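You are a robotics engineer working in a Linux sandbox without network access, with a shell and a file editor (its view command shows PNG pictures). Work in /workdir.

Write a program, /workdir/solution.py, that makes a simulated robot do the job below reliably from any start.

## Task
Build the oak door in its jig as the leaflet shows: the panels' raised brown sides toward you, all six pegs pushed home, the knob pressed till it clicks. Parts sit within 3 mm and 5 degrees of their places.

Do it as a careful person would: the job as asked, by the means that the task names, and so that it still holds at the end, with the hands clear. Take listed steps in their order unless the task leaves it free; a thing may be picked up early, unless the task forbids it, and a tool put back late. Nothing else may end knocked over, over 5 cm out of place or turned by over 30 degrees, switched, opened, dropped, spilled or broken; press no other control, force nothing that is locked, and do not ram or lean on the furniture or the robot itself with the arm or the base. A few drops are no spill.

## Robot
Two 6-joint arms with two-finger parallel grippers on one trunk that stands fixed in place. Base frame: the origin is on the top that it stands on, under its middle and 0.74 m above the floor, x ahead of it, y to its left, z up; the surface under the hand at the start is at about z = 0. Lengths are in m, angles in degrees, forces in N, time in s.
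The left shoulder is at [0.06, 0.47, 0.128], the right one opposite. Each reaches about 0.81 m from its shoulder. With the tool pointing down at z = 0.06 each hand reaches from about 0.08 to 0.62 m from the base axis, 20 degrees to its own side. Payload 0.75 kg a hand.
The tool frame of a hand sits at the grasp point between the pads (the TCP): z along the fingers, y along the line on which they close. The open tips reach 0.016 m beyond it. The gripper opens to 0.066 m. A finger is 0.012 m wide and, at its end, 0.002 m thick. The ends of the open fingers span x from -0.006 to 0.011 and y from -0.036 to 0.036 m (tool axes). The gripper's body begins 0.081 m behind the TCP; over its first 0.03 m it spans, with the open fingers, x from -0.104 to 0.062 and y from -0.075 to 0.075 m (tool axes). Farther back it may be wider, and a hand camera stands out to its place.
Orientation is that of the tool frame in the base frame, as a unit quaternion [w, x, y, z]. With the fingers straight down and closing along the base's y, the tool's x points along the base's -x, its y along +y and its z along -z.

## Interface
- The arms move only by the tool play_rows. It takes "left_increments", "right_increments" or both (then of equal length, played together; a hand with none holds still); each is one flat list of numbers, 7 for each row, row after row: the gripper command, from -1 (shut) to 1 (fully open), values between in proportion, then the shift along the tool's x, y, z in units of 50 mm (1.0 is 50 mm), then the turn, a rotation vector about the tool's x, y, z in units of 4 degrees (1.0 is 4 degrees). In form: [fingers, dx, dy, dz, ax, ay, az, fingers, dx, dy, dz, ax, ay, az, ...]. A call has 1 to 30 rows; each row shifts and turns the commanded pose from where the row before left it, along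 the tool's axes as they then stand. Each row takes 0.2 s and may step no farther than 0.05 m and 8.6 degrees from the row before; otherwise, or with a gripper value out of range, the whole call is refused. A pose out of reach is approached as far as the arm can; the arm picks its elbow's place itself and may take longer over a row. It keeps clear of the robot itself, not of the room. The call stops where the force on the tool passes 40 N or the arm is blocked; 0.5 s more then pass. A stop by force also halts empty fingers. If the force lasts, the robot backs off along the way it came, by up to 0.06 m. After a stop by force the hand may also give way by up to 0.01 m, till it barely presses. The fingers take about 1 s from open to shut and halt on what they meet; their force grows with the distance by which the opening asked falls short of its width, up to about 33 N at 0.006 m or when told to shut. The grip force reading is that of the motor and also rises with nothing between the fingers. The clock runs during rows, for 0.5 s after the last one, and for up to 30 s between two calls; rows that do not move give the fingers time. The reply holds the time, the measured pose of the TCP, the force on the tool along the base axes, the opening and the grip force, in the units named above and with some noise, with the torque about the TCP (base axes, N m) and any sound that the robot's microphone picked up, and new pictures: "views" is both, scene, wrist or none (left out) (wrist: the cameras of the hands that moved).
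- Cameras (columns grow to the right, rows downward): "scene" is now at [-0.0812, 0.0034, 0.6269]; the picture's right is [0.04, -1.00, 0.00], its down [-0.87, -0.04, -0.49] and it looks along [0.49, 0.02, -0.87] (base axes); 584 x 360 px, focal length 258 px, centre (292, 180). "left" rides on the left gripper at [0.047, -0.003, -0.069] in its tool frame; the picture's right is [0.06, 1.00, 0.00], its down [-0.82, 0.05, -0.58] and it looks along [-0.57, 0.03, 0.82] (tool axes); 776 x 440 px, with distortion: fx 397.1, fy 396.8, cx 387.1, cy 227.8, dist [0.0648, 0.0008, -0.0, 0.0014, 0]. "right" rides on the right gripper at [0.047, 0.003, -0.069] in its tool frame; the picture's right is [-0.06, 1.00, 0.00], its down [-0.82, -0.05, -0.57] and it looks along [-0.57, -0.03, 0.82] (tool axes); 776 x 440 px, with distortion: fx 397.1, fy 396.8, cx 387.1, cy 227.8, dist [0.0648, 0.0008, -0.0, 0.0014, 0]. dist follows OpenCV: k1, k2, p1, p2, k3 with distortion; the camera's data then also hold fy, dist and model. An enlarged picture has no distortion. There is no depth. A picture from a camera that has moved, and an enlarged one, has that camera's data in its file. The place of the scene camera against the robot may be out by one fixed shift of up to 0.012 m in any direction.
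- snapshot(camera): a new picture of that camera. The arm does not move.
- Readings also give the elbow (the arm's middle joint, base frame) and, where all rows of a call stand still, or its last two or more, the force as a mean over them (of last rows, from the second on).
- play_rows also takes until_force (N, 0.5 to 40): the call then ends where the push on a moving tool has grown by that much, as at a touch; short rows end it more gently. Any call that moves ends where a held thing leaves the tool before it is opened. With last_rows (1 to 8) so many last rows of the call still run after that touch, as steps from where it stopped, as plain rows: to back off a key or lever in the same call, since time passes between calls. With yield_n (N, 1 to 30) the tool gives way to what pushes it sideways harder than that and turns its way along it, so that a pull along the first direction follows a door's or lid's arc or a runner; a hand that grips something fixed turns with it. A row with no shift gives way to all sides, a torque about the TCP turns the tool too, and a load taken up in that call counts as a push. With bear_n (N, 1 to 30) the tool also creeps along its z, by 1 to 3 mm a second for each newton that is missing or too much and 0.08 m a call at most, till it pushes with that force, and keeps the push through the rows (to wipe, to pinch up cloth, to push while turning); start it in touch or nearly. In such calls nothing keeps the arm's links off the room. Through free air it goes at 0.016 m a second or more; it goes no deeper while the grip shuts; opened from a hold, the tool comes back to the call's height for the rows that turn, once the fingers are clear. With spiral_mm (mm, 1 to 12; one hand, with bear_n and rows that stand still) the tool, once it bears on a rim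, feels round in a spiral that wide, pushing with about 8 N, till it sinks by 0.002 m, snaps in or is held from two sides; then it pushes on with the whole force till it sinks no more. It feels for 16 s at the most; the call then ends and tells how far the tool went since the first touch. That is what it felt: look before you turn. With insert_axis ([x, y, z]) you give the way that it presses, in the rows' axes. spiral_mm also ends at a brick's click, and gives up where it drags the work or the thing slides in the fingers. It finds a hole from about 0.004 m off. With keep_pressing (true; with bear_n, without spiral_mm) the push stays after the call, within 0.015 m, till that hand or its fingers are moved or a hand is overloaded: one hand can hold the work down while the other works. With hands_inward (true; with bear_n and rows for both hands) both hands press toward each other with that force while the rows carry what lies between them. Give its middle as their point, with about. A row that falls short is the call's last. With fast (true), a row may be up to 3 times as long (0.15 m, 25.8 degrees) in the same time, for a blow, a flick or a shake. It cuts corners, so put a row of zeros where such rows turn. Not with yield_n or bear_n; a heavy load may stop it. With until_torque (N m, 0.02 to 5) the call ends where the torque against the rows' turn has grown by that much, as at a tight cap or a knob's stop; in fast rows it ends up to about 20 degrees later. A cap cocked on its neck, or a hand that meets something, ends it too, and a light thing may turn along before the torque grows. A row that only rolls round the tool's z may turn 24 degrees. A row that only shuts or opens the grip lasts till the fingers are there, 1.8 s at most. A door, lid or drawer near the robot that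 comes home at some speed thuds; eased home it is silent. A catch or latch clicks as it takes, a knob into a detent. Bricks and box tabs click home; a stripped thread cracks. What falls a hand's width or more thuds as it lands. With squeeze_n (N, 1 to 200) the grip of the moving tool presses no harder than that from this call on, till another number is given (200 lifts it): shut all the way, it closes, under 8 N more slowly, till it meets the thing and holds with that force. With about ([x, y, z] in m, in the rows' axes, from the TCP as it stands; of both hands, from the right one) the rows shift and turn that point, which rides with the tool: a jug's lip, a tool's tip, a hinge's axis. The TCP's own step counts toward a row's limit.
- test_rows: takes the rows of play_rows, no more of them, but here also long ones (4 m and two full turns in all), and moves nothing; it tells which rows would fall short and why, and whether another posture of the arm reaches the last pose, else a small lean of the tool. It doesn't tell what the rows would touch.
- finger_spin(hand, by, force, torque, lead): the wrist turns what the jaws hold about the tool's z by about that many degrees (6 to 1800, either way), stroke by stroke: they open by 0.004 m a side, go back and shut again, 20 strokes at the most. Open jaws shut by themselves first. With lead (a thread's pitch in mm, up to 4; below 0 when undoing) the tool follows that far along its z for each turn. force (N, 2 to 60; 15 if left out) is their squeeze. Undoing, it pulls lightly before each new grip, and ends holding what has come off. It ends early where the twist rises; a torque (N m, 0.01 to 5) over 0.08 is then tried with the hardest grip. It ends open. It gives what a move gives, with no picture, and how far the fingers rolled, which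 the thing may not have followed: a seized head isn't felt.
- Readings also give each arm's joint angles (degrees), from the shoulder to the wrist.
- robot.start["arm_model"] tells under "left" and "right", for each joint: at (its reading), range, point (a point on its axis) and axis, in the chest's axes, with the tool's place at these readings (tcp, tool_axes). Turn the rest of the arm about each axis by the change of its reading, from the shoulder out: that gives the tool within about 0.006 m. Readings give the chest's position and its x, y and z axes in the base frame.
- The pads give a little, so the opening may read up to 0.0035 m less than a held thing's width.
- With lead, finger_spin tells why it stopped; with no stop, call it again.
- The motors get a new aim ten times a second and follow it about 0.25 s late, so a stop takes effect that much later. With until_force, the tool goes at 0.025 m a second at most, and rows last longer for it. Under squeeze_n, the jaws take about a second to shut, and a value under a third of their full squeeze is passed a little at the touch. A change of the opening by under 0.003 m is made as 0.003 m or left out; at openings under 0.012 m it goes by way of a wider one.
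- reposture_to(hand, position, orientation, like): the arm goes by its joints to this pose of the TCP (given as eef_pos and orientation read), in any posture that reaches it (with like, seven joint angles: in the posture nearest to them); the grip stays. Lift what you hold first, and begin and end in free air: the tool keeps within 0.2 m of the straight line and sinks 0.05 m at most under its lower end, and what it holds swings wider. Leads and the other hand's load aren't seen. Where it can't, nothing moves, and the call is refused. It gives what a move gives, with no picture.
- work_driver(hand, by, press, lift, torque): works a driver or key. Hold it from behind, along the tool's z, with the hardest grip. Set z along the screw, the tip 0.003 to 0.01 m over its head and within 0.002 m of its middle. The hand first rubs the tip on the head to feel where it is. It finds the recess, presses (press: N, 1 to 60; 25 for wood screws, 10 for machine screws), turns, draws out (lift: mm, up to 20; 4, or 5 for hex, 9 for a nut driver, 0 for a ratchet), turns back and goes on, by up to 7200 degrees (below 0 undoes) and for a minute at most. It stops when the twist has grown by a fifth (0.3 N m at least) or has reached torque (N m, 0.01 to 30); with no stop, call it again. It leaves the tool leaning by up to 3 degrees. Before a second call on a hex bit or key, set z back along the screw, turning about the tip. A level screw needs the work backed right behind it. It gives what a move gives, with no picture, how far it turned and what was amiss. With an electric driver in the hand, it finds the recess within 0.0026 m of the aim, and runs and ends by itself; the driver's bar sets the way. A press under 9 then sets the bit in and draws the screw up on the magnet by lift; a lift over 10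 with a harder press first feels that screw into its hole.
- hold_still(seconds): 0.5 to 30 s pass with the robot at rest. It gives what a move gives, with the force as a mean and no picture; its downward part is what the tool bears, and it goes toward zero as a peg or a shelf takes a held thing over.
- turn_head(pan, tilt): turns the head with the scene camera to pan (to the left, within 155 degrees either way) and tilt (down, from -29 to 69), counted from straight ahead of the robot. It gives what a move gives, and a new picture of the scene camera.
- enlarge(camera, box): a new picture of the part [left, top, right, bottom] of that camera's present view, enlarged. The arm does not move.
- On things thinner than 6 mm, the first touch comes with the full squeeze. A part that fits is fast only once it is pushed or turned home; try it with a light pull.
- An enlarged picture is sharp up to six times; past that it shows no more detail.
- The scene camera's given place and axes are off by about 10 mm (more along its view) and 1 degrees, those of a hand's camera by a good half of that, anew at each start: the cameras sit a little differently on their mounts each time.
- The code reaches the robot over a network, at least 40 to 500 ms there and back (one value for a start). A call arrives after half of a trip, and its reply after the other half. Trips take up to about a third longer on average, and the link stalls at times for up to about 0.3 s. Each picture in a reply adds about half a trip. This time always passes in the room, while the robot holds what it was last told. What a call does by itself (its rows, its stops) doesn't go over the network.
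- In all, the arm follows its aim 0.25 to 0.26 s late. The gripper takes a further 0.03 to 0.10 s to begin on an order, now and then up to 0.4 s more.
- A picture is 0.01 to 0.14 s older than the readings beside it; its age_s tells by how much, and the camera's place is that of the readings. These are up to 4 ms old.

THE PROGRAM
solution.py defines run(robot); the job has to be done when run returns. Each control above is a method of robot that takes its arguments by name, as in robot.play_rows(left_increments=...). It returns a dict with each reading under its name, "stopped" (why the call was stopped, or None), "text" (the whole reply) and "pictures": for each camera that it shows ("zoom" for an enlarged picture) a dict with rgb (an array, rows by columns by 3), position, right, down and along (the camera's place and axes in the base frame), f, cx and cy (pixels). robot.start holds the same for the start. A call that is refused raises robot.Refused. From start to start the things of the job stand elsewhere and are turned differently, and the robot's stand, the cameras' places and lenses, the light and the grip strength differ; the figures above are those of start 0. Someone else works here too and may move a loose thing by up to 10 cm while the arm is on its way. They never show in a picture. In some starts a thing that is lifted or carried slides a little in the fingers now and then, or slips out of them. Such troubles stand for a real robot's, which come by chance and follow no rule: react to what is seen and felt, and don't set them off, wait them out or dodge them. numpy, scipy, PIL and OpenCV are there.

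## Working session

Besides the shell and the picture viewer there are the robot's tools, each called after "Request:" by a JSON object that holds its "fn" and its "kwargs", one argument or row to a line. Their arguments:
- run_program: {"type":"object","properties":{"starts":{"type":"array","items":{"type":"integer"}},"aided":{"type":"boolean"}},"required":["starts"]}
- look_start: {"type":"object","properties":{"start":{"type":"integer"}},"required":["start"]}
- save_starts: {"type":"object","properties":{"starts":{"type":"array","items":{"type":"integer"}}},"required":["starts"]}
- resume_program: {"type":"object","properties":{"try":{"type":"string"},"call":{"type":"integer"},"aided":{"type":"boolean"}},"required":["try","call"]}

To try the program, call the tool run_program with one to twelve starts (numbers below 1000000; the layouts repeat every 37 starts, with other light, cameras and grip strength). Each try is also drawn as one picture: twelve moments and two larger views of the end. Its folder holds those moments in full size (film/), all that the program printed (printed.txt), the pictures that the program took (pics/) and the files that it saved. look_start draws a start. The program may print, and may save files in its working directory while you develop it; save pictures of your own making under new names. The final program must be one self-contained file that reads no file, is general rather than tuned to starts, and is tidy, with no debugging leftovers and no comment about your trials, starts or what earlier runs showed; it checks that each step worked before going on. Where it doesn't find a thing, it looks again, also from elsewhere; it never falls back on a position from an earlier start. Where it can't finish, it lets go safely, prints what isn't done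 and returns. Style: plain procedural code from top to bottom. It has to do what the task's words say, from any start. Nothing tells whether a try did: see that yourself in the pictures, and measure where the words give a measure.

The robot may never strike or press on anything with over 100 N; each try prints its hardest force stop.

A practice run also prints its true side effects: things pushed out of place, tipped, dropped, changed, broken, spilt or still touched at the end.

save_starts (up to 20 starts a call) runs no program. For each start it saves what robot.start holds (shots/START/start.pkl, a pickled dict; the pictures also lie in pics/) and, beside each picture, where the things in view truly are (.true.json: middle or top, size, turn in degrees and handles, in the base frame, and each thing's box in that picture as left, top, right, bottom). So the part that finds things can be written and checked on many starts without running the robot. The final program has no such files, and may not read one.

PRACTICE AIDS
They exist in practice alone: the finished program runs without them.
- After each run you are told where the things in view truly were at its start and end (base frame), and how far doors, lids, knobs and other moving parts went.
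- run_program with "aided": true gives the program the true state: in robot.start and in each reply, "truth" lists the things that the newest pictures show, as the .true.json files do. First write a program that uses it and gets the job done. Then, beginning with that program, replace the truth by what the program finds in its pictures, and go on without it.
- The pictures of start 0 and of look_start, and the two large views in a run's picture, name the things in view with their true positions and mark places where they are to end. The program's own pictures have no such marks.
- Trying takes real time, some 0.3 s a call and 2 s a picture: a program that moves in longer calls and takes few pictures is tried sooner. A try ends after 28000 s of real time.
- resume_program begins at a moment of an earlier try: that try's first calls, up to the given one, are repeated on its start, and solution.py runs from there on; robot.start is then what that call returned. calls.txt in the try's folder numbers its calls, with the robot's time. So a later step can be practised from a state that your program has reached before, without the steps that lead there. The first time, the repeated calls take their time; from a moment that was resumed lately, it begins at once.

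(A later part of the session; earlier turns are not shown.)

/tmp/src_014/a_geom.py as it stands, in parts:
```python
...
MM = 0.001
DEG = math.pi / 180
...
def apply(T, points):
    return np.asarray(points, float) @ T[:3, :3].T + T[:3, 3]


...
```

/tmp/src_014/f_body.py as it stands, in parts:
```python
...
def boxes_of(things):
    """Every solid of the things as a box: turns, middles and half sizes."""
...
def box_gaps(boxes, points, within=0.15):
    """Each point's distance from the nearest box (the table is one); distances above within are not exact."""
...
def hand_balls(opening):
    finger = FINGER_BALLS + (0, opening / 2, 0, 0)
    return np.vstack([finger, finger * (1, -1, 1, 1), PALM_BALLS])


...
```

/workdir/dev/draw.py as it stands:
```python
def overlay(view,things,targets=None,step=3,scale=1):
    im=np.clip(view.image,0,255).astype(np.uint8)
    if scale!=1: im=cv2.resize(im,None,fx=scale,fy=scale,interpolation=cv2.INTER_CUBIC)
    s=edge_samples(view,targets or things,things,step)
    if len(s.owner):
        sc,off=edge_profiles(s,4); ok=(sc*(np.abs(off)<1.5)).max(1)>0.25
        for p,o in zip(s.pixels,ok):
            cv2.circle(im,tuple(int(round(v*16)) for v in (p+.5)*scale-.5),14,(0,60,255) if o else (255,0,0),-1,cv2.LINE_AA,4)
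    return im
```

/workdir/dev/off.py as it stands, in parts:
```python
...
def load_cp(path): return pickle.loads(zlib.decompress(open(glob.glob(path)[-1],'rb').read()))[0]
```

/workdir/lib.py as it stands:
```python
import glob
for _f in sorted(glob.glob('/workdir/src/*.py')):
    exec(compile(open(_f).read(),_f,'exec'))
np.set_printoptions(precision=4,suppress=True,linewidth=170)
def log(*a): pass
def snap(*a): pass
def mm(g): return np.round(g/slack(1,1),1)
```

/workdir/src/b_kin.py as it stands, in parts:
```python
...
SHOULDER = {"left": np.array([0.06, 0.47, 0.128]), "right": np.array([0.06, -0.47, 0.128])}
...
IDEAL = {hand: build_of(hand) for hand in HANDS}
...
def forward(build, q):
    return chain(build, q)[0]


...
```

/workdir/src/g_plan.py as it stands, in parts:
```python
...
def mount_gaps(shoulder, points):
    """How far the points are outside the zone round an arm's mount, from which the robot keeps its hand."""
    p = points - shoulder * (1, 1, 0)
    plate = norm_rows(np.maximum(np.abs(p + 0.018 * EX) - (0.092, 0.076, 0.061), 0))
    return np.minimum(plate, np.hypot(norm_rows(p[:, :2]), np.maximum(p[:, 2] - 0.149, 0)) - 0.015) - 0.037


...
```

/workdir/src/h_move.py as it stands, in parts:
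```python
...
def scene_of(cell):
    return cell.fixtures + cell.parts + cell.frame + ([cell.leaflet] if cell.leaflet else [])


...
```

View /workdir/v/a.png

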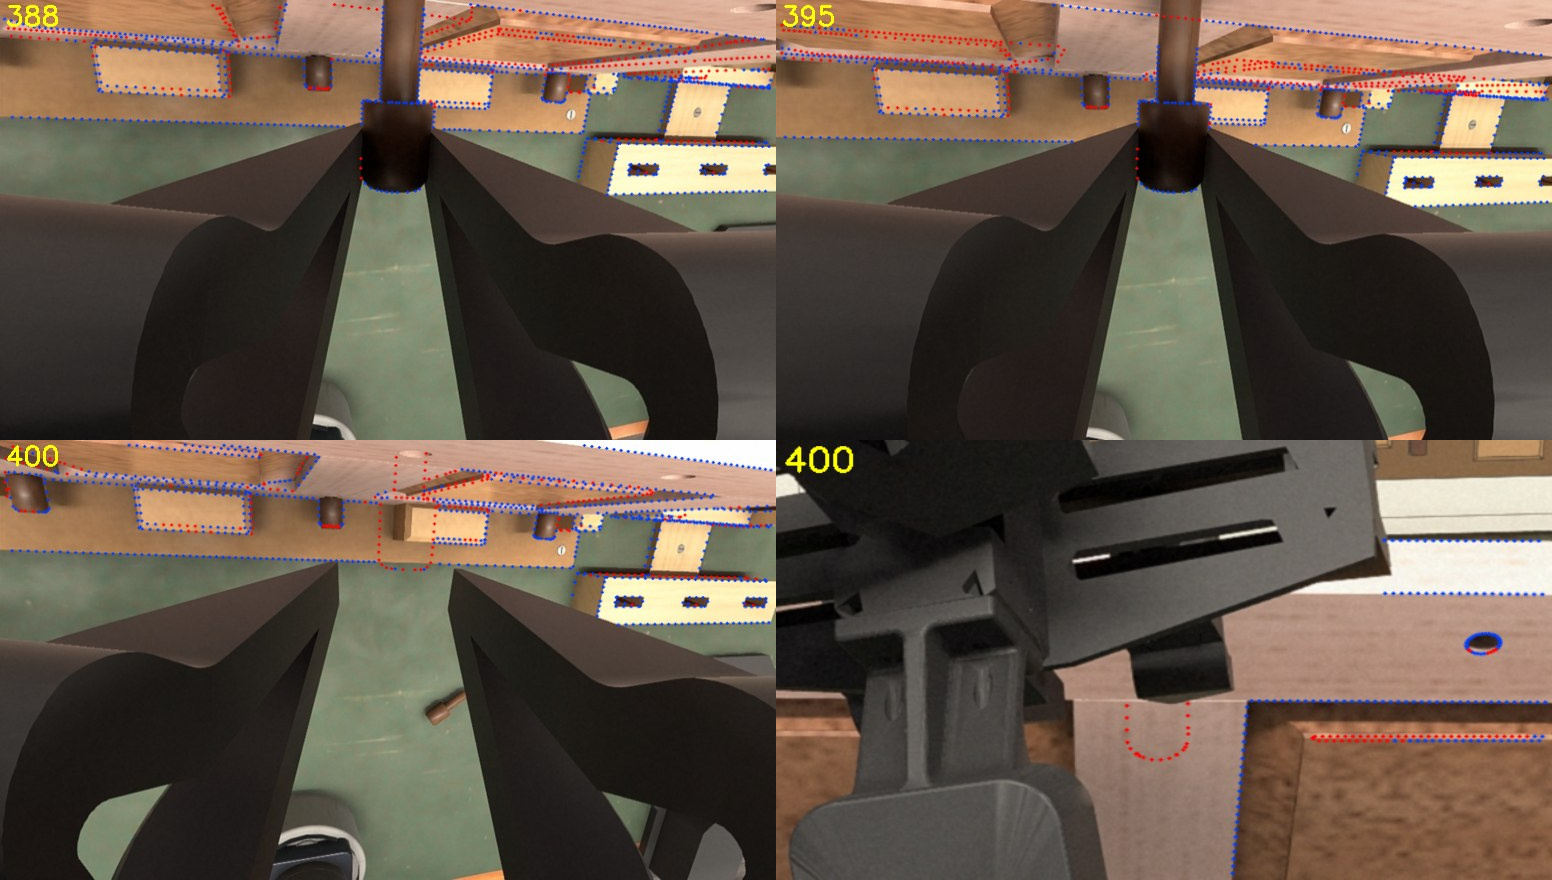

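```bash
cd /workdir; grep -E "feed|feel|in hole|lined|PLAN|seated peg|seated knob [TF]|SETB|HEARD|held" runs/022_start18/log.txt | sed -E 's/ F \[.*//; s/^([0-9]+)\/[0-9]+/\1/' | awk '{ if ($2=="feed") {printf "%s:%s(%s,%s) ", $3, substr($4,2), $5, $6} else {print ""; printf "%s | ", substr($0,1,110)} }' | grep -v "^$" | awk 'NR>2' | cut -c1-330 | head -100
```

```text
26 PLAN peg 1 left hole False 3.77 grip 1 [-10 0 0] tool z [0.66 -0.01 -0.75] | 
40 SETBACK the peg 1 won't come out | 
49 PLAN peg 1 left hole False 3.66 grip 1 [-10 0 0] tool z [0.54 -0.01 -0.84] | 
66  lined up [-0.2 0.5 0.2 -0.2 0.3 0.1] | 0:27.3(2,-0.1) 0:24.3(-0.4,-0.5) 0:21.7(-0.2,0.2) 0:20.2(0.6,-0.4) 0:18.2(-0.3,0.3) 0:16.5(0.1,-0.5) 0:13.3(0.7,-0.6) 0:11.5(0.8,0.3) 0:8.4(0.1,-0.5) 0:6.8(0.8,0.3) 0:4.1(-0,-0.3) 0:4.1(0.8,0.4) 3:4(0.9,0.4) 
81  in hole [-0.1 0.1 0.3 -0.5 -0.5 0.1] lean [-0.4 0 -0 -0 0 0] | 
86  seated peg 1 True [-0.6 -0.1 -0.9 -0 -0.8 -0] | 0:9.4(0.3,-0.6) 0:6.1(0.8,-0.5) 0:6.2(1.3,0.5) 3:6.1(1,0.2) 6:5.3(0,-0.7) 9:5.1(0.1,-0.9) 12:5.1(0.3,-0.9) 16:4.9(0.3,-0.7) 20:4.8(0.3,-0.6) 24:4.8(0.4,-0.7) 
108  seated peg 1 True [0.3 0.2 -1 0 0.2 0.2] | 
111 PLAN peg 2 left hole False 3.08 grip 1 [-10 0 0] tool z [0.29 -0 -0.96] | 
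128  lined up [0.2 -0.2 -0.5 0 -0.2 -0.2] | 0:35.8(-1,0.1) 0:33.4(-0.1,0.4) 0:29.6(-0.4,0.8) 0:25.3(0.5,-0.5) 0:22.6(0.4,-0) 0:19.1(-1,0.5) 0:15.1(0.6,-0.2) 0:11.2(0.7,1) 0:10.2(1.7,0.5) 3:10(1.8,0.4) 
140  in hole [-6.2 -0.6 0.7 -0.5 -2.4 0.7] lean [9.6 -0 0 -0 2.6 -0.4] | 
145  seated peg 2 True [-5.1 -0.3 -1 -0.6 -0.3 1] | 0:25.2(0.7,-0.4) 0:21.2(0.7,-0.6) 0:17.7(1.1,-0.3) 0:14(1.2,-0.3) 0:10.2(1.2,-0.5) 0:6.4(1.2,-0.4) 0:4.6(2,-0.6) 0:4.2(2,-0.3) 3:4.2(1.9,-0.3) 6:4.3(1.2,-0.8) 9:4.1(1.1,-0.8) 12:3.6(1,-0.9) 
171  seated peg 2 True [0.1 0.1 -1.7 -0.6 -0.1 0.6] | 
173 PLAN peg 3 left hole False 4.32 grip 1 [-10 0 0] tool z [0.75 -0.01 -0.66] | 
190  lined up [0.9 -0.1 -0.3 -0 -0.2 0.2] | 0:25.2(0.4,-0) 0:21.5(0.1,0.4) 0:17.9(0.7,0.1) 0:14.4(-0,0.3) 0:11.3(0.3,0.2) 0:8(0.8,0.4) 0:4.7(0.6,0.8) 0:3(0.8,0.6) 0:2.9(1.2,1.1) 3:2.9(1,0.9) 
202  in hole [0.2 -0.2 -1.3 -0.7 0.2 -0.3] lean [0.2 0.2 -0 -0 0 -0.1] | 
207  seated peg 3 True [-0.3 0.7 -1 -0 -0.3 0.1] | 
209 PLAN peg 4 left hole False 3.59 grip 1 [-10 0 0] tool z [0.75 -0.47 -0.46] | 
227  lined up [0.7 -0.4 0.4 -0.2 0.1 -0.3] | 0:26.6(0.5,0.2) 0:24.6(-0.2,0.5) 0:22(0.1,-0.2) 0:20.4(0.1,-0.2) 0:19(0.2,-0.2) 0:18.1(0.2,-0) 3:17.3(0.1,-0) 
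236  in hole [-13.3 0.6 -0.1 -0.2 0.4 -1.4] lean [-0.6 0.2 0.3 -0 0.9 -0.3] | 
237  feel 0 [16 -2.5 -3.2 0.2 -0 -0.3] | 
238  feel 14 [15.4 -1.5 -3.7 0.7 -0.2 -0.4] | 
239  feel 28 [14.9 -1.3 -3.3 0.6 -0 -0.3] | 
240  feel 42 [14.2 -1.1 -3.7 0.7 0.1 -0.3] | 0:14.3(0.9,-0.5) 3:13.5(0.1,-1) 6:12.7(-0.4,-1) 
245  in hole [-10 1.2 0.7 -0 0.3 -1.9] lean [0.6 -0 0.1 0 0.6 0.2] | 
250  seated peg 4 False [-10.2 1.5 -1.1 0.3 0.8 -1.6] | 
252 SETBACK the peg 4 has moved | 
253  seated peg 1 True [-1.5 0.2 -0.2 -0 -0 -0.1] | 
254  seated peg 2 True [-1.6 -1.3 -0.7 -0 -0.1 0.6] | 
255  seated peg 3 True [-2.8 0.3 -0.1 0 0 -0.2] | 
260  seated peg 3 True [-2.3 0.5 -0.7 -0 -0.2 -0.3] | 
276 held back [92.37 26.53 125.36 -70.28 80.89 121.95] [120.26 78.64 30.68 -113.43 -34.71 138.76] | 
277 SETBACK the right arm was held back | 
280  seated peg 1 True [-1.5 0.2 -0.2 -0 -0 -0.1] | 
281  seated peg 2 True [-1.6 -1.3 -0.7 -0 -0.1 0.6] | 
282  seated peg 3 True [-2.8 0.3 -0.1 0 0 -0.2] | 
286  seated peg 3 True [-2.6 0.4 -0.5 -0 -0.2 -0.2] | 0:12.5(0,0.5) 0:8.8(-0.4,-0.5) 0:6.2(0.9,0.2) 0:4.7(1.3,0.1) 0:4.7(1.8,-0) 3:4.8(1.8,0) 6:4.9(1,0.1) 9:4.8(1.1,-0) 12:4.7(1.1,-0.2) 
314  seated peg 3 True [-0.4 0.7 -0.9 -0 -0.9 -0.2] | 0:22(-0.5,-0.3) 0:18.6(-0.4,-0.5) 0:16.7(-1.3,-0.4) 0:16.2(-2,-0) 3:16.2(-1.1,-0.4) 6:16.1(-0.9,-0.4) 9:15.4(-0.6,-0.6) 12:13.3(-0.3,-1.2) 12:12.8(-0.1,-1.5) 16:12.1(0.2,-1.4) 
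336  seated peg 4 True [-6.5 1.1 -1 0 -3 -2.2] | 0:16.4(-0.7,-0.5) 0:12.4(-0.7,-0.5) 0:11.8(-1,-0.3) 3:11.5(0.9,0.3) 6:10.1(0.5,-0.3) 9:7.8(2.2,-0.6) 9:5.7(2.5,-1.2) 9:5.4(2.5,-1.2) 12:5.2(2.4,-1.1) 16:5.1(2.4,-1.1) 20:5.1(2.3,-1.1) 24:4.9(2.2,-1.2) 
360  seated peg 4 True [-0.2 -0.1 -0.6 -0 -2.6 -0.6] | 
362 PLAN peg 5 left hole False 2.77 grip 1 [-10 0 0] tool z [0.29 -0.25 -0.92] | 
382  lined up [-0.7 -0.1 0.8 -0.6 -0.1 0] | 0:38(-0.7,0.5) 0:36.8(0.2,0.2) 3:34.3(-0.6,-0.5) 3:33.6(-0.8,-0.5) 
388  in hole [-24 1.7 1.4 -0.2 -1.4 -0] lean [4.1 -0 0.2 0 1.7 0.2] | 
389  feel 0 [30.4 0.3 1.6 0.7 0.1 0.1] | 0:29.3(-0,0.8) 3:28.4(-0.3,0.6) 6:24.3(-1.8,-0.1) 6:24(-1.5,-0.2) 
395  in hole [-11 2 0.6 -0.1 -0.4 -0.2] lean [0 -0 0.1 0 0.4 0.1] | 
397    HEARD heard: thud | 
400  seated peg 5 False [-11.6 1.3 -0 -0.1 -0.1 -0.1] | 
402 SETBACK the peg 5 has moved | 
403  seated peg 1 True [-1.8 0.1 -0.2 -0 -0 -0] | 
404  seated peg 2 True [-1.6 -0.8 -0.5 -0 -0.1 0.4] | 
405  seated peg 3 True [-1.7 0.2 -0.1 -0 -0 -0.2] | 
406  seated peg 4 True [-1.6 0.3 -0.3 -0 -0.1 -0.1] | 
430 PLAN peg 5 right hole False 2.78 grip 1 [-10 0 0] tool z [0.16 0.49 -0.86] | 
448  lined up [0.7 -0.3 -0.3 -0.3 0.1 0] | 0:37.3(1.2,-0.1) 0:34.1(-0,0.5) 0:31.3(0.4,-0.3) 0:26.6(-0.5,0.8) 0:23.9(0.2,0.2) 0:19.8(-0,1) 0:17.4(0,0.2) 0:13.4(-0.2,0.6) 0:11.3(0,-0) 0:9.6(-1.1,0.4) 0:9.2(-0.7,0.5) 3:8.8(-0.7,0.2) 
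462  in hole [-4.1 0.4 -0.1 0.4 -2.6 -0.3] lean [9.9 0.6 1.5 -0.2 2.8 0.3] | 
467  seated peg 5 True [-2.8 0.9 -0.9 -0 -0.3 -0.6] | 0:22.8(0.2,-0.2) 0:19.5(-0.3,0.7) 0:15.9(-0.8,0.6) 0:11.7(-0.9,0.7) 0:7.5(-0.8,0.4) 0:5.5(-1.4,0.5) 0:4.8(-1.8,0.3) 3:4.8(-1.3,-0.3) 6:4.9(-0.8,-0.2) 9:4.8(-0.7,-0.3) 12:4.4(-0.4,-0.3) 
491  seated peg 5 True [0.3 -0.2 -1.6 -0 -0.3 -0.4] | 
493 PLAN peg 6 left hole False 2.31 grip 1 [-10 0 0] tool z [0.29 -0.25 -0.92] | 
511  lined up [-1.4 0.8 -3.3 -0.2 -0.3 -0.2] | 0:38.3(-1.8,2.6) 0:34.7(-4.2,2) 0:31.1(-1.8,1.5) 0:28.8(-2.3,2.1) 0:27.4(-1.1,1.2) 0:25.1(0.2,1.3) 0:24.9(-0.1,1.3) 3:24.6(-0,1.4) 
521  in hole [-11 1.5 -0.6 -0 -0.5 -0.3] lean [-0.7 -0 -0.1 -0 -0.3 0.2] | 
523    HEARD heard: thud | 
526  seated peg 6 False [-11.7 0.3 -1.4 0 -0.8 -0.6] | 
528 SETBACK the peg 6 has moved | 
529  seated peg 1 True [-1.8 0 -0.2 -0 -0 -0] | 
530  seated peg 2 True [-1.6 -0.6 -0.5 -0 -0 0.4] | 
531  seated peg 3 True [-1.8 0.3 -0.1 -0 -0 -0.2] | 
532  seated peg 4 True [-1.7 0.3 -0.3 -0 -0.1 -0.1] | 
533  seated peg 5 True [-1.2 0.3 -0.4 0 0 -0.3] | 
573 PLAN peg 6 right hole False 2.75 grip 1 [-10 0 0] tool z [0.29 0.24 -0.92] | 
589  lined up [0.1 0.3 0.2 -0.2 0.2 -0.2] | 0:36.7(0.1,-0.1) 0:33.4(0.1,0.9) 0:30.6(-0.3,0.1) 0:27.9(-0.2,1) 0:25.4(1,0.4) 0:22.8(0.7,0.4) 0:19.9(0.7,0.4) 0:16.5(1.2,0.8) 0:13.3(0.2,0.3) 0:11.1(0.3,0.4) 0:8.8(1.3,0.1) 0:6.5(0.5,0.4) 0:5.4(0,0.2) 3:5.3(-0.1,0.1) 
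605  in hole [0 0.3 0 0.4 -2.9 0.4] lean [9.2 -0 1 -0 2.4 -0] | 
610  seated peg 6 True [-0.2 0.7 -0.9 -0 -0.4 -0.1] | 
612 PLAN knob left table False 2.5 grip 1 [-17.8 0 0] tool z [0.01 -0.16 -0.99] | 
632 PLAN knob right hole False 3.25 grip 1 [-17.8 0 0] tool z [0.16 -0 -0.99] | 
647 SETBACK the knob won't come out | 
650  seated peg 1 True [-1.8 0 -0.2 -0 -0 -0] | 
651  seated peg 2 True [-1.5 -0.5 -0.4 0 -0 0.3] | 
652  seated peg 3 True [-1.8 0.2 -0.1 -0 -0 -0.1] | 
653  seated peg 4 True [-1.7 0.3 -0.3 -0 -0.1 -0.1] | 
654  seated peg 5 True [-1.1 0.3 -0.4 0 0 -0.3] | 
655  seated peg 6 True [-0.9 0.7 -0.3 0 0.2 -0.3] | 
661 PLAN knob right hole False 3.25 grip 1 [-17.8 0 0] tool z [0.02 -0 -1] | 
680  lined up [-0.5 -0.2 0.9 -0.2 0.7 -0] | 0:23.6(-0.7,0.2) 0:19.6(-0.5,-0.4) 0:15.5(0.1,0.1) 0:11.3(-0.1,-0) 0:8(0.6,-0.6) 0:6.3(-0.4,-0.5) 0:6.1(-0.6,-0.5) 3:6(-0.4,-0.6) 
690  in hole [-1.4 1 2.1 -0.3 -2.4 0.1] lean [10.4 -0 0.5 -0 2 0] | 0:5.4(-0.7,-1.4) 3:5.2(-0.8,-1.3) 6:4.8(-0.6,-1.4) 9:4.4(-0.6,-1.3) 12:4.3(-0.7,-1.3) 16:3.9(-0.7,-1.5) 20:3.2(-0.7,-1.7) 
698    HEARD heard: snap | 24:1.7(-0.4,-1.5) 
704  seated knob True [-0.1 -0.1 0.3 0 0.3 -0.5] | 
707  seated peg 1 True [-1.9 0 -0.2 -0 -0 -0] | 
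708  seated peg 2 True [-2.4 0.2 -0.2 0 0.1 -0.1] | 
709  seated peg 3 True [-1.8 0.2 -0.1 0 -0 -0.2] | 
710  seated peg 4 True [-1.7 0.3 -0.3 -0 -0.1 -0.1] | 
711  seated peg 5 True [-2.6 0.9 -0.6 -0 -0.2 -0.5] | 
715  seated peg 5 True [-2.6 0.8 -0.6 -0 -0.3 -0.6] | 
717  seated peg 6 True [-1.8 1.1 -0.3 0 0 -0.5] | 
718  seated knob True [-0.3 -0.1 0.2 0 1.1 -0.3] | 0:22.7(-0.1,-0.2) 0:18.3(-0.3,-0.1) 0:14.2(-0.2,-0.4) 0:10.1(-0.2,-0.4) 0:6.2(0,-0.1) 0:5(-1.3,-0.1) 3:5.2(-1.4,-0.2) 6:5.1(-0.9,-0.3) 9:4.7(-0.5,-0.5) 12:4.4(-0.3,-0.5) 16:3.9(-0.2,-0.4) 
741  seated peg 5 True [0.1 0.1 -1.5 -0 -0.4 -0.3] | 
744  seated peg 1 True [-1.9 0 -0.2 -0 -0 -0] | 
745  seated peg 2 True [-2.5 0.2 -0.2 0 0.1 -0.1] | 
746  seated peg 3 True [-2 0.2 0.1 0 0.1 -0.2] | 
747  seated peg 4 True [-1.7 0.3 -0.3 -0 -0.1 -0.1] | 
748  seated peg 5 True [-0.8 0.5 -0.4 -0 -0 -0.4] | 
749  seated peg 6 True [-1.9 1.2 -0.3 0 0 -0.5] | 
```

```bash
cd /workdir; cat src/b_kin.py | cut -c1-170; cat src/g_plan.py | cut -c1-170; cat dev/off.py; ./py - <<'E'
from off import *
import pickle
M=pickle.load(open('/workdir/runs/022_start18/moves.pkl','rb'))
for c,h,q0,q1,cm,F,m,lead in M:
    if 12<=c<=16 or 35<=c<=39 or 641<=c<=646 or 272<=c<=277:
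        T0,T1,Tc=[forward(IDEAL[h],q) for q in (q0,q1,cm[-1])]
        print(c,h,len(cm),np.round(q1/DEG,1),'moved',np.round((T1-T0)[:3,3]/MM,1),'cmd-q',np.round((cm[-1]-q1)/DEG,2),np.round(F[:3],0))
E
```

```text
# ---------------------------------------------------------------- arm kinematics
# Joints: waist, shoulder, elbow, forearm roll, wrist pitch, wrist roll (radians, signs as on the right arm).

HANDS = ("left", "right")
OTHER = {"left": "right", "right": "left"}
SHOULDER = {"left": np.array([0.06, 0.47, 0.128]), "right": np.array([0.06, -0.47, 0.128])}
MIRROR = {"left": np.array([-1, 1, 1, -1, 1, -1]), "right": np.ones(6)}
UPPER_ARM, UPPER_BEND = math.hypot(0.3, 0.05955), math.atan2(0.05955, 0.3)
FOREARM, HAND_LENGTH = 0.3, 0.1998
JOINT_LOW = np.array([-140, -75, 20, -172, 11, -172]) * DEG
JOINT_HIGH = np.array([140, 68, 165, 172, 123, 172]) * DEG
STRETCHED = 48 * DEG


def rot_y(a):
    c, s = math.cos(a), math.sin(a)
    return np.array([[c, 0, s], [0, 1, 0], [-s, 0, c]])


def rot_z(a):
    c, s = math.cos(a), math.sin(a)
    return np.array([[c, -s, 0], [s, c, 0], [0, 0, 1]])


def build_of(hand):
    """An arm as it is built: the pose of its shoulder, and what each joint truly has beyond its reading."""
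    return Record(base=pose(SHOULDER[hand]), offset=np.zeros(6))


IDEAL = {hand: build_of(hand) for hand in HANDS}


def chain(build, q):
    """The tool pose, and a point on and the direction of each joint's axis."""
    q = q + build.offset
    shoulder, waist = build.base[:3, 3], build.base[:3, :3] @ rot_z(q[0])
    elbow = shoulder + waist @ rot_y(q[1] + UPPER_BEND)[:, 2] * UPPER_ARM
    fore = waist @ rot_y(q[1] + q[2]) @ rot_z(q[3])
    wrist = elbow + fore[:, 2] * FOREARM
    tool = fore @ rot_y(q[4]) @ rot_z(q[5])
    points = np.array([shoulder, shoulder, elbow, wrist, wrist, wrist])
    axes = np.array([waist[:, 2], waist[:, 1], waist[:, 1], fore[:, 2], fore[:, 1], tool[:, 2]])
    return pose(wrist + tool[:, 2] * HAND_LENGTH, tool), points, axes


def forward(build, q):
    return chain(build, q)[0]


def joint_rates(build, q, point=None):
    """How the point (the tool's own if none is given) shifts, and the tool turns, with each joint."""
    T, points, axes = chain(build, q)
    return np.vstack([np.cross(axes, (T[:3, 3] if point is None else point) - points).T, axes.T])


def wrap(a):
    return (a + math.pi) % (2 * math.pi) - math.pi


def posture(build, T, margin=0.0):
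    """The readings, elbow up, at which the tool is at T and the joints keep the margin from their ends; or None."""
    T = inv(build.base) @ T
    w = T[:3, 3] - T[:3, 2] * HAND_LENGTH
    span = norm(w)
    if not 0.05 < span < UPPER_ARM + FOREARM:
        return None
    lean = math.atan2(math.hypot(w[0], w[1]), w[2])
    upper = lean - math.acos((UPPER_ARM ** 2 + span ** 2 - FOREARM ** 2) / (2 * UPPER_ARM * span))
    fore = lean + math.acos((FOREARM ** 2 + span ** 2 - UPPER_ARM ** 2) / (2 * FOREARM * span))
    waist, shoulder = math.atan2(w[1], w[0]), upper - UPPER_BEND
    M = (rot_z(waist) @ rot_y(fore)).T @ T[:3, :3]
    q = wrap(np.array([waist, shoulder, fore - shoulder, math.atan2(M[1, 2], M[0, 2]),
                       math.acos(min(1.0, max(-1.0, M[2, 2]))), math.atan2(M[2, 1], -M[2, 0])]) - build.offset)
    return q if joint_room(q) >= margin else None


def joint_room(q):
    return min((q - JOINT_LOW).min(), (JOINT_HIGH - q).min())


def weight_torques(build, q, load=0.0):
    """The torque of the arm's own weight, and of a load at the tool, about each joint."""
    T, points, axes = chain(build, q)
    torques = np.zeros(6)
    for last, middle, mass in ((2, (points[1] + points[2]) / 2, 0.8), (3, 0.6 * points[2] + 0.4 * points[3], 0.75),
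                               (6, apply(T, (-0.012, 0, -0.125)), 0.85), (6, T[:3, 3], load)):
        lever = middle - points[:last]
        torques[:last] += 9.81 * mass * (lever[:, 0] * axes[:last, 1] - lever[:, 1] * axes[:last, 0])
    return torques


def read_pose(reply, hand):
    w, x, y, z = reply[hand + "_orientation"]
    return pose(reply[hand + "_eef_pos"], Rotation.from_quat([x, y, z, w]).as_matrix())


def read_joints(reply, hand):
    """The joint readings, sharpened with the more finely read places of the tool and the elbow."""
    q = np.delete(np.array(reply[hand + "_joint angles"], float), 2) * DEG * MIRROR[hand]
    T, points, axes = chain(IDEAL[hand], q)
    elbow = np.zeros((3, 6))
    elbow[:, :2] = np.cross(axes[:2], points[2] - points[:2]).T
    weight = np.r_[[1 / 0.0001] * 3, [1 / 0.001] * 3, [1 / 0.0003] * 3, [1 / 0.0006] * 6]
    A = np.vstack([joint_rates(IDEAL[hand], q), elbow, np.eye(6)])
    b = np.r_[gap(T, read_pose(reply, hand)), np.array(reply[hand + "_elbow"]) - points[2], np.zeros(6)]
    return q + np.linalg.lstsq(A * weight[:, None], b * weight, rcond=None)[0]



# ---------------------------------------------------------------- finding a way
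# A space is what one arm has to keep clear of, with the fingers' opening and the points of what they carry.

JOINT_REACH = np.array([0.7, 0.7, 0.5, 0.3, 0.3, 0.15])


def space_of(arm, things, opening=OPEN, load=None):
    return Record(build=arm.build, hand=arm.hand, barred=arm.barred, boxes=boxes_of(things),
                  balls=hand_balls(opening), load=np.zeros((0, 3)) if load is None else load)


def mount_gaps(shoulder, points):
    """How far the points are outside the zone round an arm's mount, from which the robot keeps its hand."""
    p = points - shoulder * (1, 1, 0)
    plate = norm_rows(np.maximum(np.abs(p + 0.018 * EX) - (0.092, 0.076, 0.061), 0))
    return np.minimum(plate, np.hypot(norm_rows(p[:, :2]), np.maximum(p[:, 2] - 0.149, 0)) - 0.015) - 0.037


def clearance(space, q, within=0.12):
    T, points, _ = chain(space.build, q)
    ends = np.vstack([np.column_stack([apply(T, space.balls[:, :3]), space.balls[:, 3]]),
                      np.column_stack([apply(T, space.load), np.zeros(len(space.load))])])
    limb = limb_balls(points)
    own = np.minimum(segment_gaps(ends[:, :3], points[1], points[2]) - 0.045,
                     segment_gaps(ends[:, :3], points[2], points[3] + 0.4 * (points[2] - points[3])) - 0.02)
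    hand = len(space.balls)
    own[:hand] = np.minimum(own[:hand], mount_gaps(SHOULDER[space.hand], apply(forward(IDEAL[space.hand], q), space.balls[:, :3])))
    return min((box_gaps(space.boxes, ends[:, :3], within) - ends[:, 3]).min(), 6 * (own - ends[:, 3]).min(),
               (box_gaps(space.boxes, limb[:, :3], within) - limb[:, 3]).min(), *[travel(q, b) - 0.03 for b in space.barred])


def segment_gaps(points, a, b):
    t = np.clip((points - a) @ (b - a) / ((b - a) @ (b - a)), 0, 1)
    return norm_rows(points - a - t[:, None] * (b - a))


def travel(a, b):
    return norm((b - a) * JOINT_REACH)


def way_clear(space, q, margin):
    """Joint sets that lead from a tight place toward the clear, by small shifts of the tool."""
    way, room = [q], clearance(space, q)
    while room < margin and len(way) < 14:
        T = forward(space.build, way[-1])
        steps = [posture(space.build, shifted(T, 0.008 * unit(d)))
                 for d in [EZ, -T[:3, 2]] + [EZ * up + rot_z(a * DEG) @ EX for up in (0.3, 1.5) for a in range(0, 360, 45)]]
        rooms = [-1 if q is None or travel(q, way[-1]) > 0.04 else clearance(space, q) - 0.0007 * (k > 0) for k, q in enumerate(steps)]
        if max(rooms) < room - 0.0003:
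            break
        way.append(steps[int(np.argmax(rooms))])
        room = max(room, max(rooms))
    return way


def clear_way(space, start, goal, margin):
    """A way that first leaves a tight start, and comes to a tight goal from the clear; or None."""
    way = joint_way(space, start, goal, margin, 0)
    if way is None:
        first, last = way_clear(space, start, margin), way_clear(space, goal, margin)
        way = joint_way(space, first[-1], last[-1], margin, 500)
        return way and first[:-1] + way + last[-2::-1]
    return way


def joint_way(space, start, goal, margin, effort):
    """Joint sets between which straight joint moves keep the margin (less near a tight start or goal), or None."""
    ends = [(q, clearance(space, q) - 0.003) for q in (start, goal)]

    def spare(q):
        return clearance(space, q) - min([margin] + [room + 0.12 * travel(q, end) for end, room in ends])

    def free_until(a, b):
        done, length = 0.0, max(travel(a, b), 1e-9)
        last = a
        while True:
            q = a + (b - a) * min(done / length, 1.0)
            room = spare(q)
            if room < 0:
                return last
            if done >= length:
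                return b
            last, done = q, done + min(max(0.008, room), 0.06)

    if free_until(start, goal) is goal:
        return [start, goal]
    random = np.random.default_rng(1)
    low = np.maximum(JOINT_LOW + 0.1, np.minimum(start, goal) - 0.9)
    high = np.minimum(JOINT_HIGH - 0.1, np.maximum(start, goal) + 0.9)
    trees = [[(start, None)], [(goal, None)]]

    def grow(tree, target):
        parent = min(tree, key=lambda twig: travel(twig[0], target))
        end = free_until(parent[0], target)
        if end is target or travel(end, parent[0]) > 0.01:
            tree.append((end, parent))
            return tree[-1]
        return None

    def root_path(twig):
        return [] if twig is None else root_path(twig[1]) + [twig[0]]

    for attempt in range(effort):
        side = attempt % 2
        target = random.uniform(low, high)
        if attempt % 8 < 4:
            target = trees[side][random.integers(len(trees[side]))][0] + random.normal(size=6) * 0.2 + (0, -0.25, -0.1, 0, 0, 0)
            target = np.clip(target, JOINT_LOW + 0.1, JOINT_HIGH - 0.1)
        first = grow(trees[side], target)
        second = first and grow(trees[1 - side], first[0])
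        if second and second[0] is first[0]:
            way = root_path(first) + root_path(second)[-2::-1]
            way = way[::-1] if side else way
            for _ in range(40):
                i, j = sorted(random.choice(len(way) - 1, 2))
                a, b = (way[k] + (way[k + 1] - way[k]) * random.uniform() * random.integers(2) for k in (i, j))
                b = way[j + 1] if random.integers(2) else b
                if i < j and free_until(a, b) is b:
                    way = way[:i + 1] + [a, b] + way[j + 1:]
                    way = way[:1] + [q for before, q in zip(way, way[1:]) if travel(before, q) > 1e-6]
            return way
    return None
from lib import *
import lib,glob,sys
exec(open('/workdir/dev/util.py').read());exec(open('/workdir/dev/draw.py').read())
from sheet import sheet
def u8(v): return np.clip(v.image,0,255).astype(np.uint8)
def load_cp(path): return pickle.loads(zlib.decompress(open(glob.glob(path)[-1],'rb').read()))[0]
13 left 12 [-70.2   5.6 132.5  50.9  55.1  77.5] moved [-24.   -1.2   1.9] cmd-q [-0.35 -0.77  0.09 -0.44 -0.12  0.58] [ 4. -2.  2.]
14 left 4 [-70.2   5.5 132.6  51.   55.1  77.5] moved [0.1 0.1 0.1] cmd-q [-0.35 -0.72  0.03 -0.53 -0.09  0.61] [ 6. -4.  4.]
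15 left 14 [-65.5   7.1 130.6  52.1  52.8  81.4] moved [24.3  0.6 -2.2] cmd-q [ 0.11 -0.86 -0.35 -0.03  0.2   0.39] [-2.  3.  3.]
36 left 12 [-76.1  15.5 127.9  56.9  68.4  74.7] moved [-22.8  -2.8   1.6] cmd-q [-0.7  -0.84  0.23 -0.76  0.32  0.85] [ 9. -4.  0.]
37 left 5 [-76.1  15.5 127.9  56.9  68.4  74.6] moved [-0.1 -0.1  0.1] cmd-q [-0.65 -0.84  0.22 -0.79  0.29  0.94] [ 9. -4.  0.]
38 left 13 [-71.9  16.4 126.5  58.7  66.9  78. ] moved [22.8  2.6 -1.3] cmd-q [ 0.09 -1.01 -0.05  0.32 -0.11  0.17] [-0.  1.  1.]
273 right 19 [-10.4 -27.7 104.3   0.3  94.7  -0.6] moved [  -1.9 -229.1   81.2] cmd-q [ 0.67 -0.81  0.53 -0.31 -0.3   1.03] [2. 1. 3.]
276 right 53 [-27.9 -52.1  94.7  43.1 115.6 -16.8] moved [-137.7  131.1  134.5] cmd-q [ 120.71   77.42   30.94 -113.72  -34.98  139.43] [ 0. -1.  3.]
643 right 8 [ 78.3  32.   77.    1.6  70.9 -17.6] moved [ 0.2 -0.3 22.8] cmd-q [ 0.19 -1.64  0.02 -0.15 -0.32 -0.04] [ 2.  3. -1.]
644 right 4 [ 78.2  32.   77.    1.6  70.9 -17.6] moved [ 0.  -0.1  0.1] cmd-q [ 0.19 -1.62  0.   -0.14 -0.34 -0.04] [0. 2. 0.]
645 right 9 [ 78.3  33.5  79.1   1.7  66.9 -17.5] moved [ -0.5   1.  -23.1] cmd-q [ 0.16 -1.17  0.01 -0.23 -0.34 -0.17] [-1.  1.  2.]
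```

```bash
cd /workdir; cat src/f_body.py | cut -c1-190; ./py - <<'E'
from off import *
import pickle
M=pickle.load(open('/workdir/runs/022_start18/moves.pkl','rb'))
cell=load_cp('/workdir/runs/022_start18/cp_setback_17*')
for c,h,q0,q1,cm,F,m,lead in M:
    if c in (13,36,53,54,55,56,57,58,59,60):
        arm=cell.arms[h];T=forward(arm.build,q1);B=hand_balls(0.0135);pts=apply(T,B[:,:3])
        print(c,np.round(T[:3,3],3),np.round(T[:3,0],2),np.round(T[:3,2],2),'lowest',np.round((pts[:,2]-B[:,3]).min(),3))
        r=[]
        for t in scene_of(cell):
            if t.name=='peg 1':continue
            g=box_gaps(boxes_of([t]),pts,0.1)-B[:,3];k=g.argmin();r.append((round(g[k]/MM,1),t.name,np.round(B[k]/MM)))
        print(sorted(r,key=lambda x:x[0])[:3], 'mount',(mount_gaps(SHOULDER[h],apply(forward(IDEAL[h],q1),B[:,:3]))-B[:,3]).min())
E
```

```text
# ---------------------------------------------------------------- the robot's own shape, and clearance

OPEN = 0.066
FINGER_TIP, FINGER_ROOT = ((-1.6, 8.4), (-0.1, 1.5), 16.5), ((-22.8, 20), (5.8, 27.9), -42)


def finger_shapes(side):
    """The outer and the inner part of the finger on that side (-1, 1) of the tool's y."""
    (tip_x, tip_y, tip_z), (root_x, root_y, root_z) = FINGER_TIP, FINGER_ROOT
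    root = corners_of(root_x, np.multiply(root_y, side), [root_z])
    return (shape([solid(corners_of(tip_x, np.multiply(tip_y, side), [tip_z]) + root, BLACK)]),
            shape([solid(root + corners_of((-29, 25), (7 * side, 31 * side), [-60]), BLACK)]))


FINGERS = {side: finger_shapes(side) for side in (-1, 1)}
PALM = shape([box((-29, 25), (-64, 64), (-81, -72), BLACK), box((-31, 33), (-74, 74), (-116, -81), BLACK),
              box((-31, 33), (-24, 24), (-205, -116), BLACK), box((-104, -31), (-24, 24), (-140, -90), BLACK),
              box((36, 62), (-12, 12), (-92, -74), BLACK)])
LIMB = shape([box((-34, 34), (-34, 34), (-25, 325), BLACK)])
PEDESTAL = shape([turned_solid([(0, 104), (14, 104)], BLACK, 8), turned_solid([(14, 74), (85, 74), (165, 45)], BLACK, 8)])
POST = shape([box((-42, 42), (-42, 42), (0, 14), BLACK), box((-16, 16), (-16, 16), (14, 480), BLACK)])


def finger_balls():
    """Balls (x, y, z, radius in mm) that cover the finger on the side of +y."""
    (tip_x, tip_y, tip_z), (root_x, root_y, root_z) = FINGER_TIP, FINGER_ROOT
    balls = []
    for z in (15, 11, 7, 2, -4, -11, -19, -28, -38):
        t = (tip_z - z) / (tip_z - root_z)
        xs, ys = (np.array(a) + t * (np.array(b) - a) for a, b in ((tip_x, root_x), (tip_y, root_y)))
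        r = (ys[1] - ys[0]) / 2
        balls += [(x, ys.mean(), z, r) for x in np.linspace(xs[0] + 0.7 * r, xs[1] - 0.7 * r, 4)]
    return np.array(balls + [(x, 18, z, 13) for x in (-18, -2, 14) for z in (-52, -70)]) * MM


FINGER_BALLS = finger_balls()
PALM_BALLS = np.array([(x, y, -99, 21) for x in (-16, 18) for y in np.linspace(-60, 60, 6)]
                      + [(0, 0, z, 38) for z in (-130, -165, -200)]
                      + [(-45, 0, -118, 22), (-78, -8, -114, 28), (-78, 8, -114, 28), (50, 0, -72, 14), (38, 0, -82, 12)]) * MM


def boxes_of(things):
    """Every solid of the things as a box: turns, middles and half sizes."""
    turns, middles, halves = [np.eye(3)], [np.array([0, 0, -1.0])], [np.array([9, 9, 1.0])]
    for t in things:
        T = place(t)
        for s in t.shape.solids:
            turns.append(T[:3, :3])
            middles.append(apply(T, s.middle))
            halves.append(np.ptp(s.corners, axis=0) / 2)
    return Record(turns=np.array(turns), middles=np.array(middles), halves=np.array(halves))


def box_gaps(boxes, points, within=0.15):
    """Each point's distance from the nearest box (the table is one); distances above within are not exact."""
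    low, high = points.min(0) - within, points.max(0) + within
    extent = np.einsum("bij,bj->bi", np.abs(boxes.turns), boxes.halves)
    near = np.all((boxes.middles + extent > low) & (boxes.middles - extent < high), axis=1)
    if not near.any():
        return np.full(len(points), within)
    outside = np.abs((points[None] - boxes.middles[near, None]) @ boxes.turns[near]) - boxes.halves[near, None]
    deepest = np.maximum(np.maximum(outside[..., 0], outside[..., 1]), outside[..., 2])
    outside = np.maximum(outside, 0)
    return (np.sqrt(np.einsum("bpi,bpi->bp", outside, outside)) + np.minimum(deepest, 0)).min(0)


def hand_balls(opening):
    finger = FINGER_BALLS + (0, opening / 2, 0, 0)
    return np.vstack([finger, finger * (1, -1, 1, 1), PALM_BALLS])


def limb_balls(points):
    """Balls along the forearm and the outer part of the upper arm, from the points of chain()."""
    shoulder, elbow, wrist = points[1], points[2], points[3]
    along = np.array([0.0, 0.14, 0.28, 0.42, 0.56, 0.7, 0.85])[:, None]
    return np.vstack([np.column_stack([elbow + along * (wrist - elbow), [0.055, 0.05, 0.048, 0.046, 0.044, 0.04, 0.038]]),
                      np.column_stack([shoulder + along[4:] * (elbow - shoulder), [0.045] * 3])])


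def surface_points(its_shape, spacing=0.008):
    """Points along a shape's edges."""
    points = its_shape.points[(its_shape.spacing >= spacing * 0.7) & ~its_shape.is_hole]
    points = np.vstack([points] + [s.corners for s in its_shape.solids])
    return points[np.unique(np.round(points / (0.7 * spacing)), axis=0, return_index=True)[1]]

13 [0.275 0.249 0.039] [ 0.82 -0.13  0.56] [ 0.58  0.21 -0.79] lowest 0.024
[(np.float64(0.8), 'peg rack', array([-12.,  20., -28.,   9.])), (np.float64(11.7), 'peg 3', array([ -8., -15., -11.,   6.])), (np.float64(23.5), 'jig', array([-1.,  8., 15.,  1.]))] mount 0.08978132702589091
36 [0.276 0.246 0.035] [ 0.73 -0.31  0.62] [ 0.69  0.37 -0.62] lowest 0.02
[(np.float64(1.4), 'peg rack', array([-10., -17., -19.,   7.])), (np.float64(8.6), 'peg 3', array([ -8., -15., -11.,   6.])), (np.float64(20.1), 'jig', array([-1.,  8., 15.,  1.]))] mount 0.10109458121346497
53 [0.287 0.24  0.05 ] [ 0.83 -0.26  0.49] [ 0.56  0.43 -0.71] lowest 0.033
[(np.float64(16.2), 'peg rack', array([ 8.,  8., 15.,  1.])), (np.float64(17.8), 'rail 3', array([ 50.,   0., -72.,  14.])), (np.float64(19.9), 'jig', array([ 11.,  20., -28.,   9.]))] mount 0.12393569773299429
54 [0.289 0.239 0.051] [ 0.83 -0.26  0.5 ] [ 0.56  0.42 -0.71] lowest 0.034
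[(np.float64(14.8), 'peg rack', array([ 8.,  8., 15.,  1.])), (np.float64(16.3), 'rail 3', array([ 50.,   0., -72.,  14.])), (np.float64(19.3), 'jig', array([  4.,  20., -28.,   9.]))] mount 0.12518994571778422
56 [0.3   0.246 0.036] [ 0.83 -0.25  0.5 ] [ 0.55  0.43 -0.71] lowest 0.019
[(np.float64(4.2), 'peg rack', array([ 8.,  8., 15.,  1.])), (np.float64(11.9), 'jig', array([  3.,  22., -38.,  10.])), (np.float64(12.1), 'rail 3', array([ 18.,  60., -99.,  21.]))] mount 0.11887287284420703
60 [0.271 0.245 0.034] [ 0.83 -0.24  0.49] [ 0.55  0.43 -0.71] lowest 0.018
[(np.float64(0.7), 'peg rack', array([-10., -17., -19.,   7.])), (np.float64(7.1), 'peg 3', array([ -8., -15., -11.,   6.])), (np.float64(17.6), 'jig', array([-1.,  8., 15.,  1.]))] mount 0.1143413686484313
```

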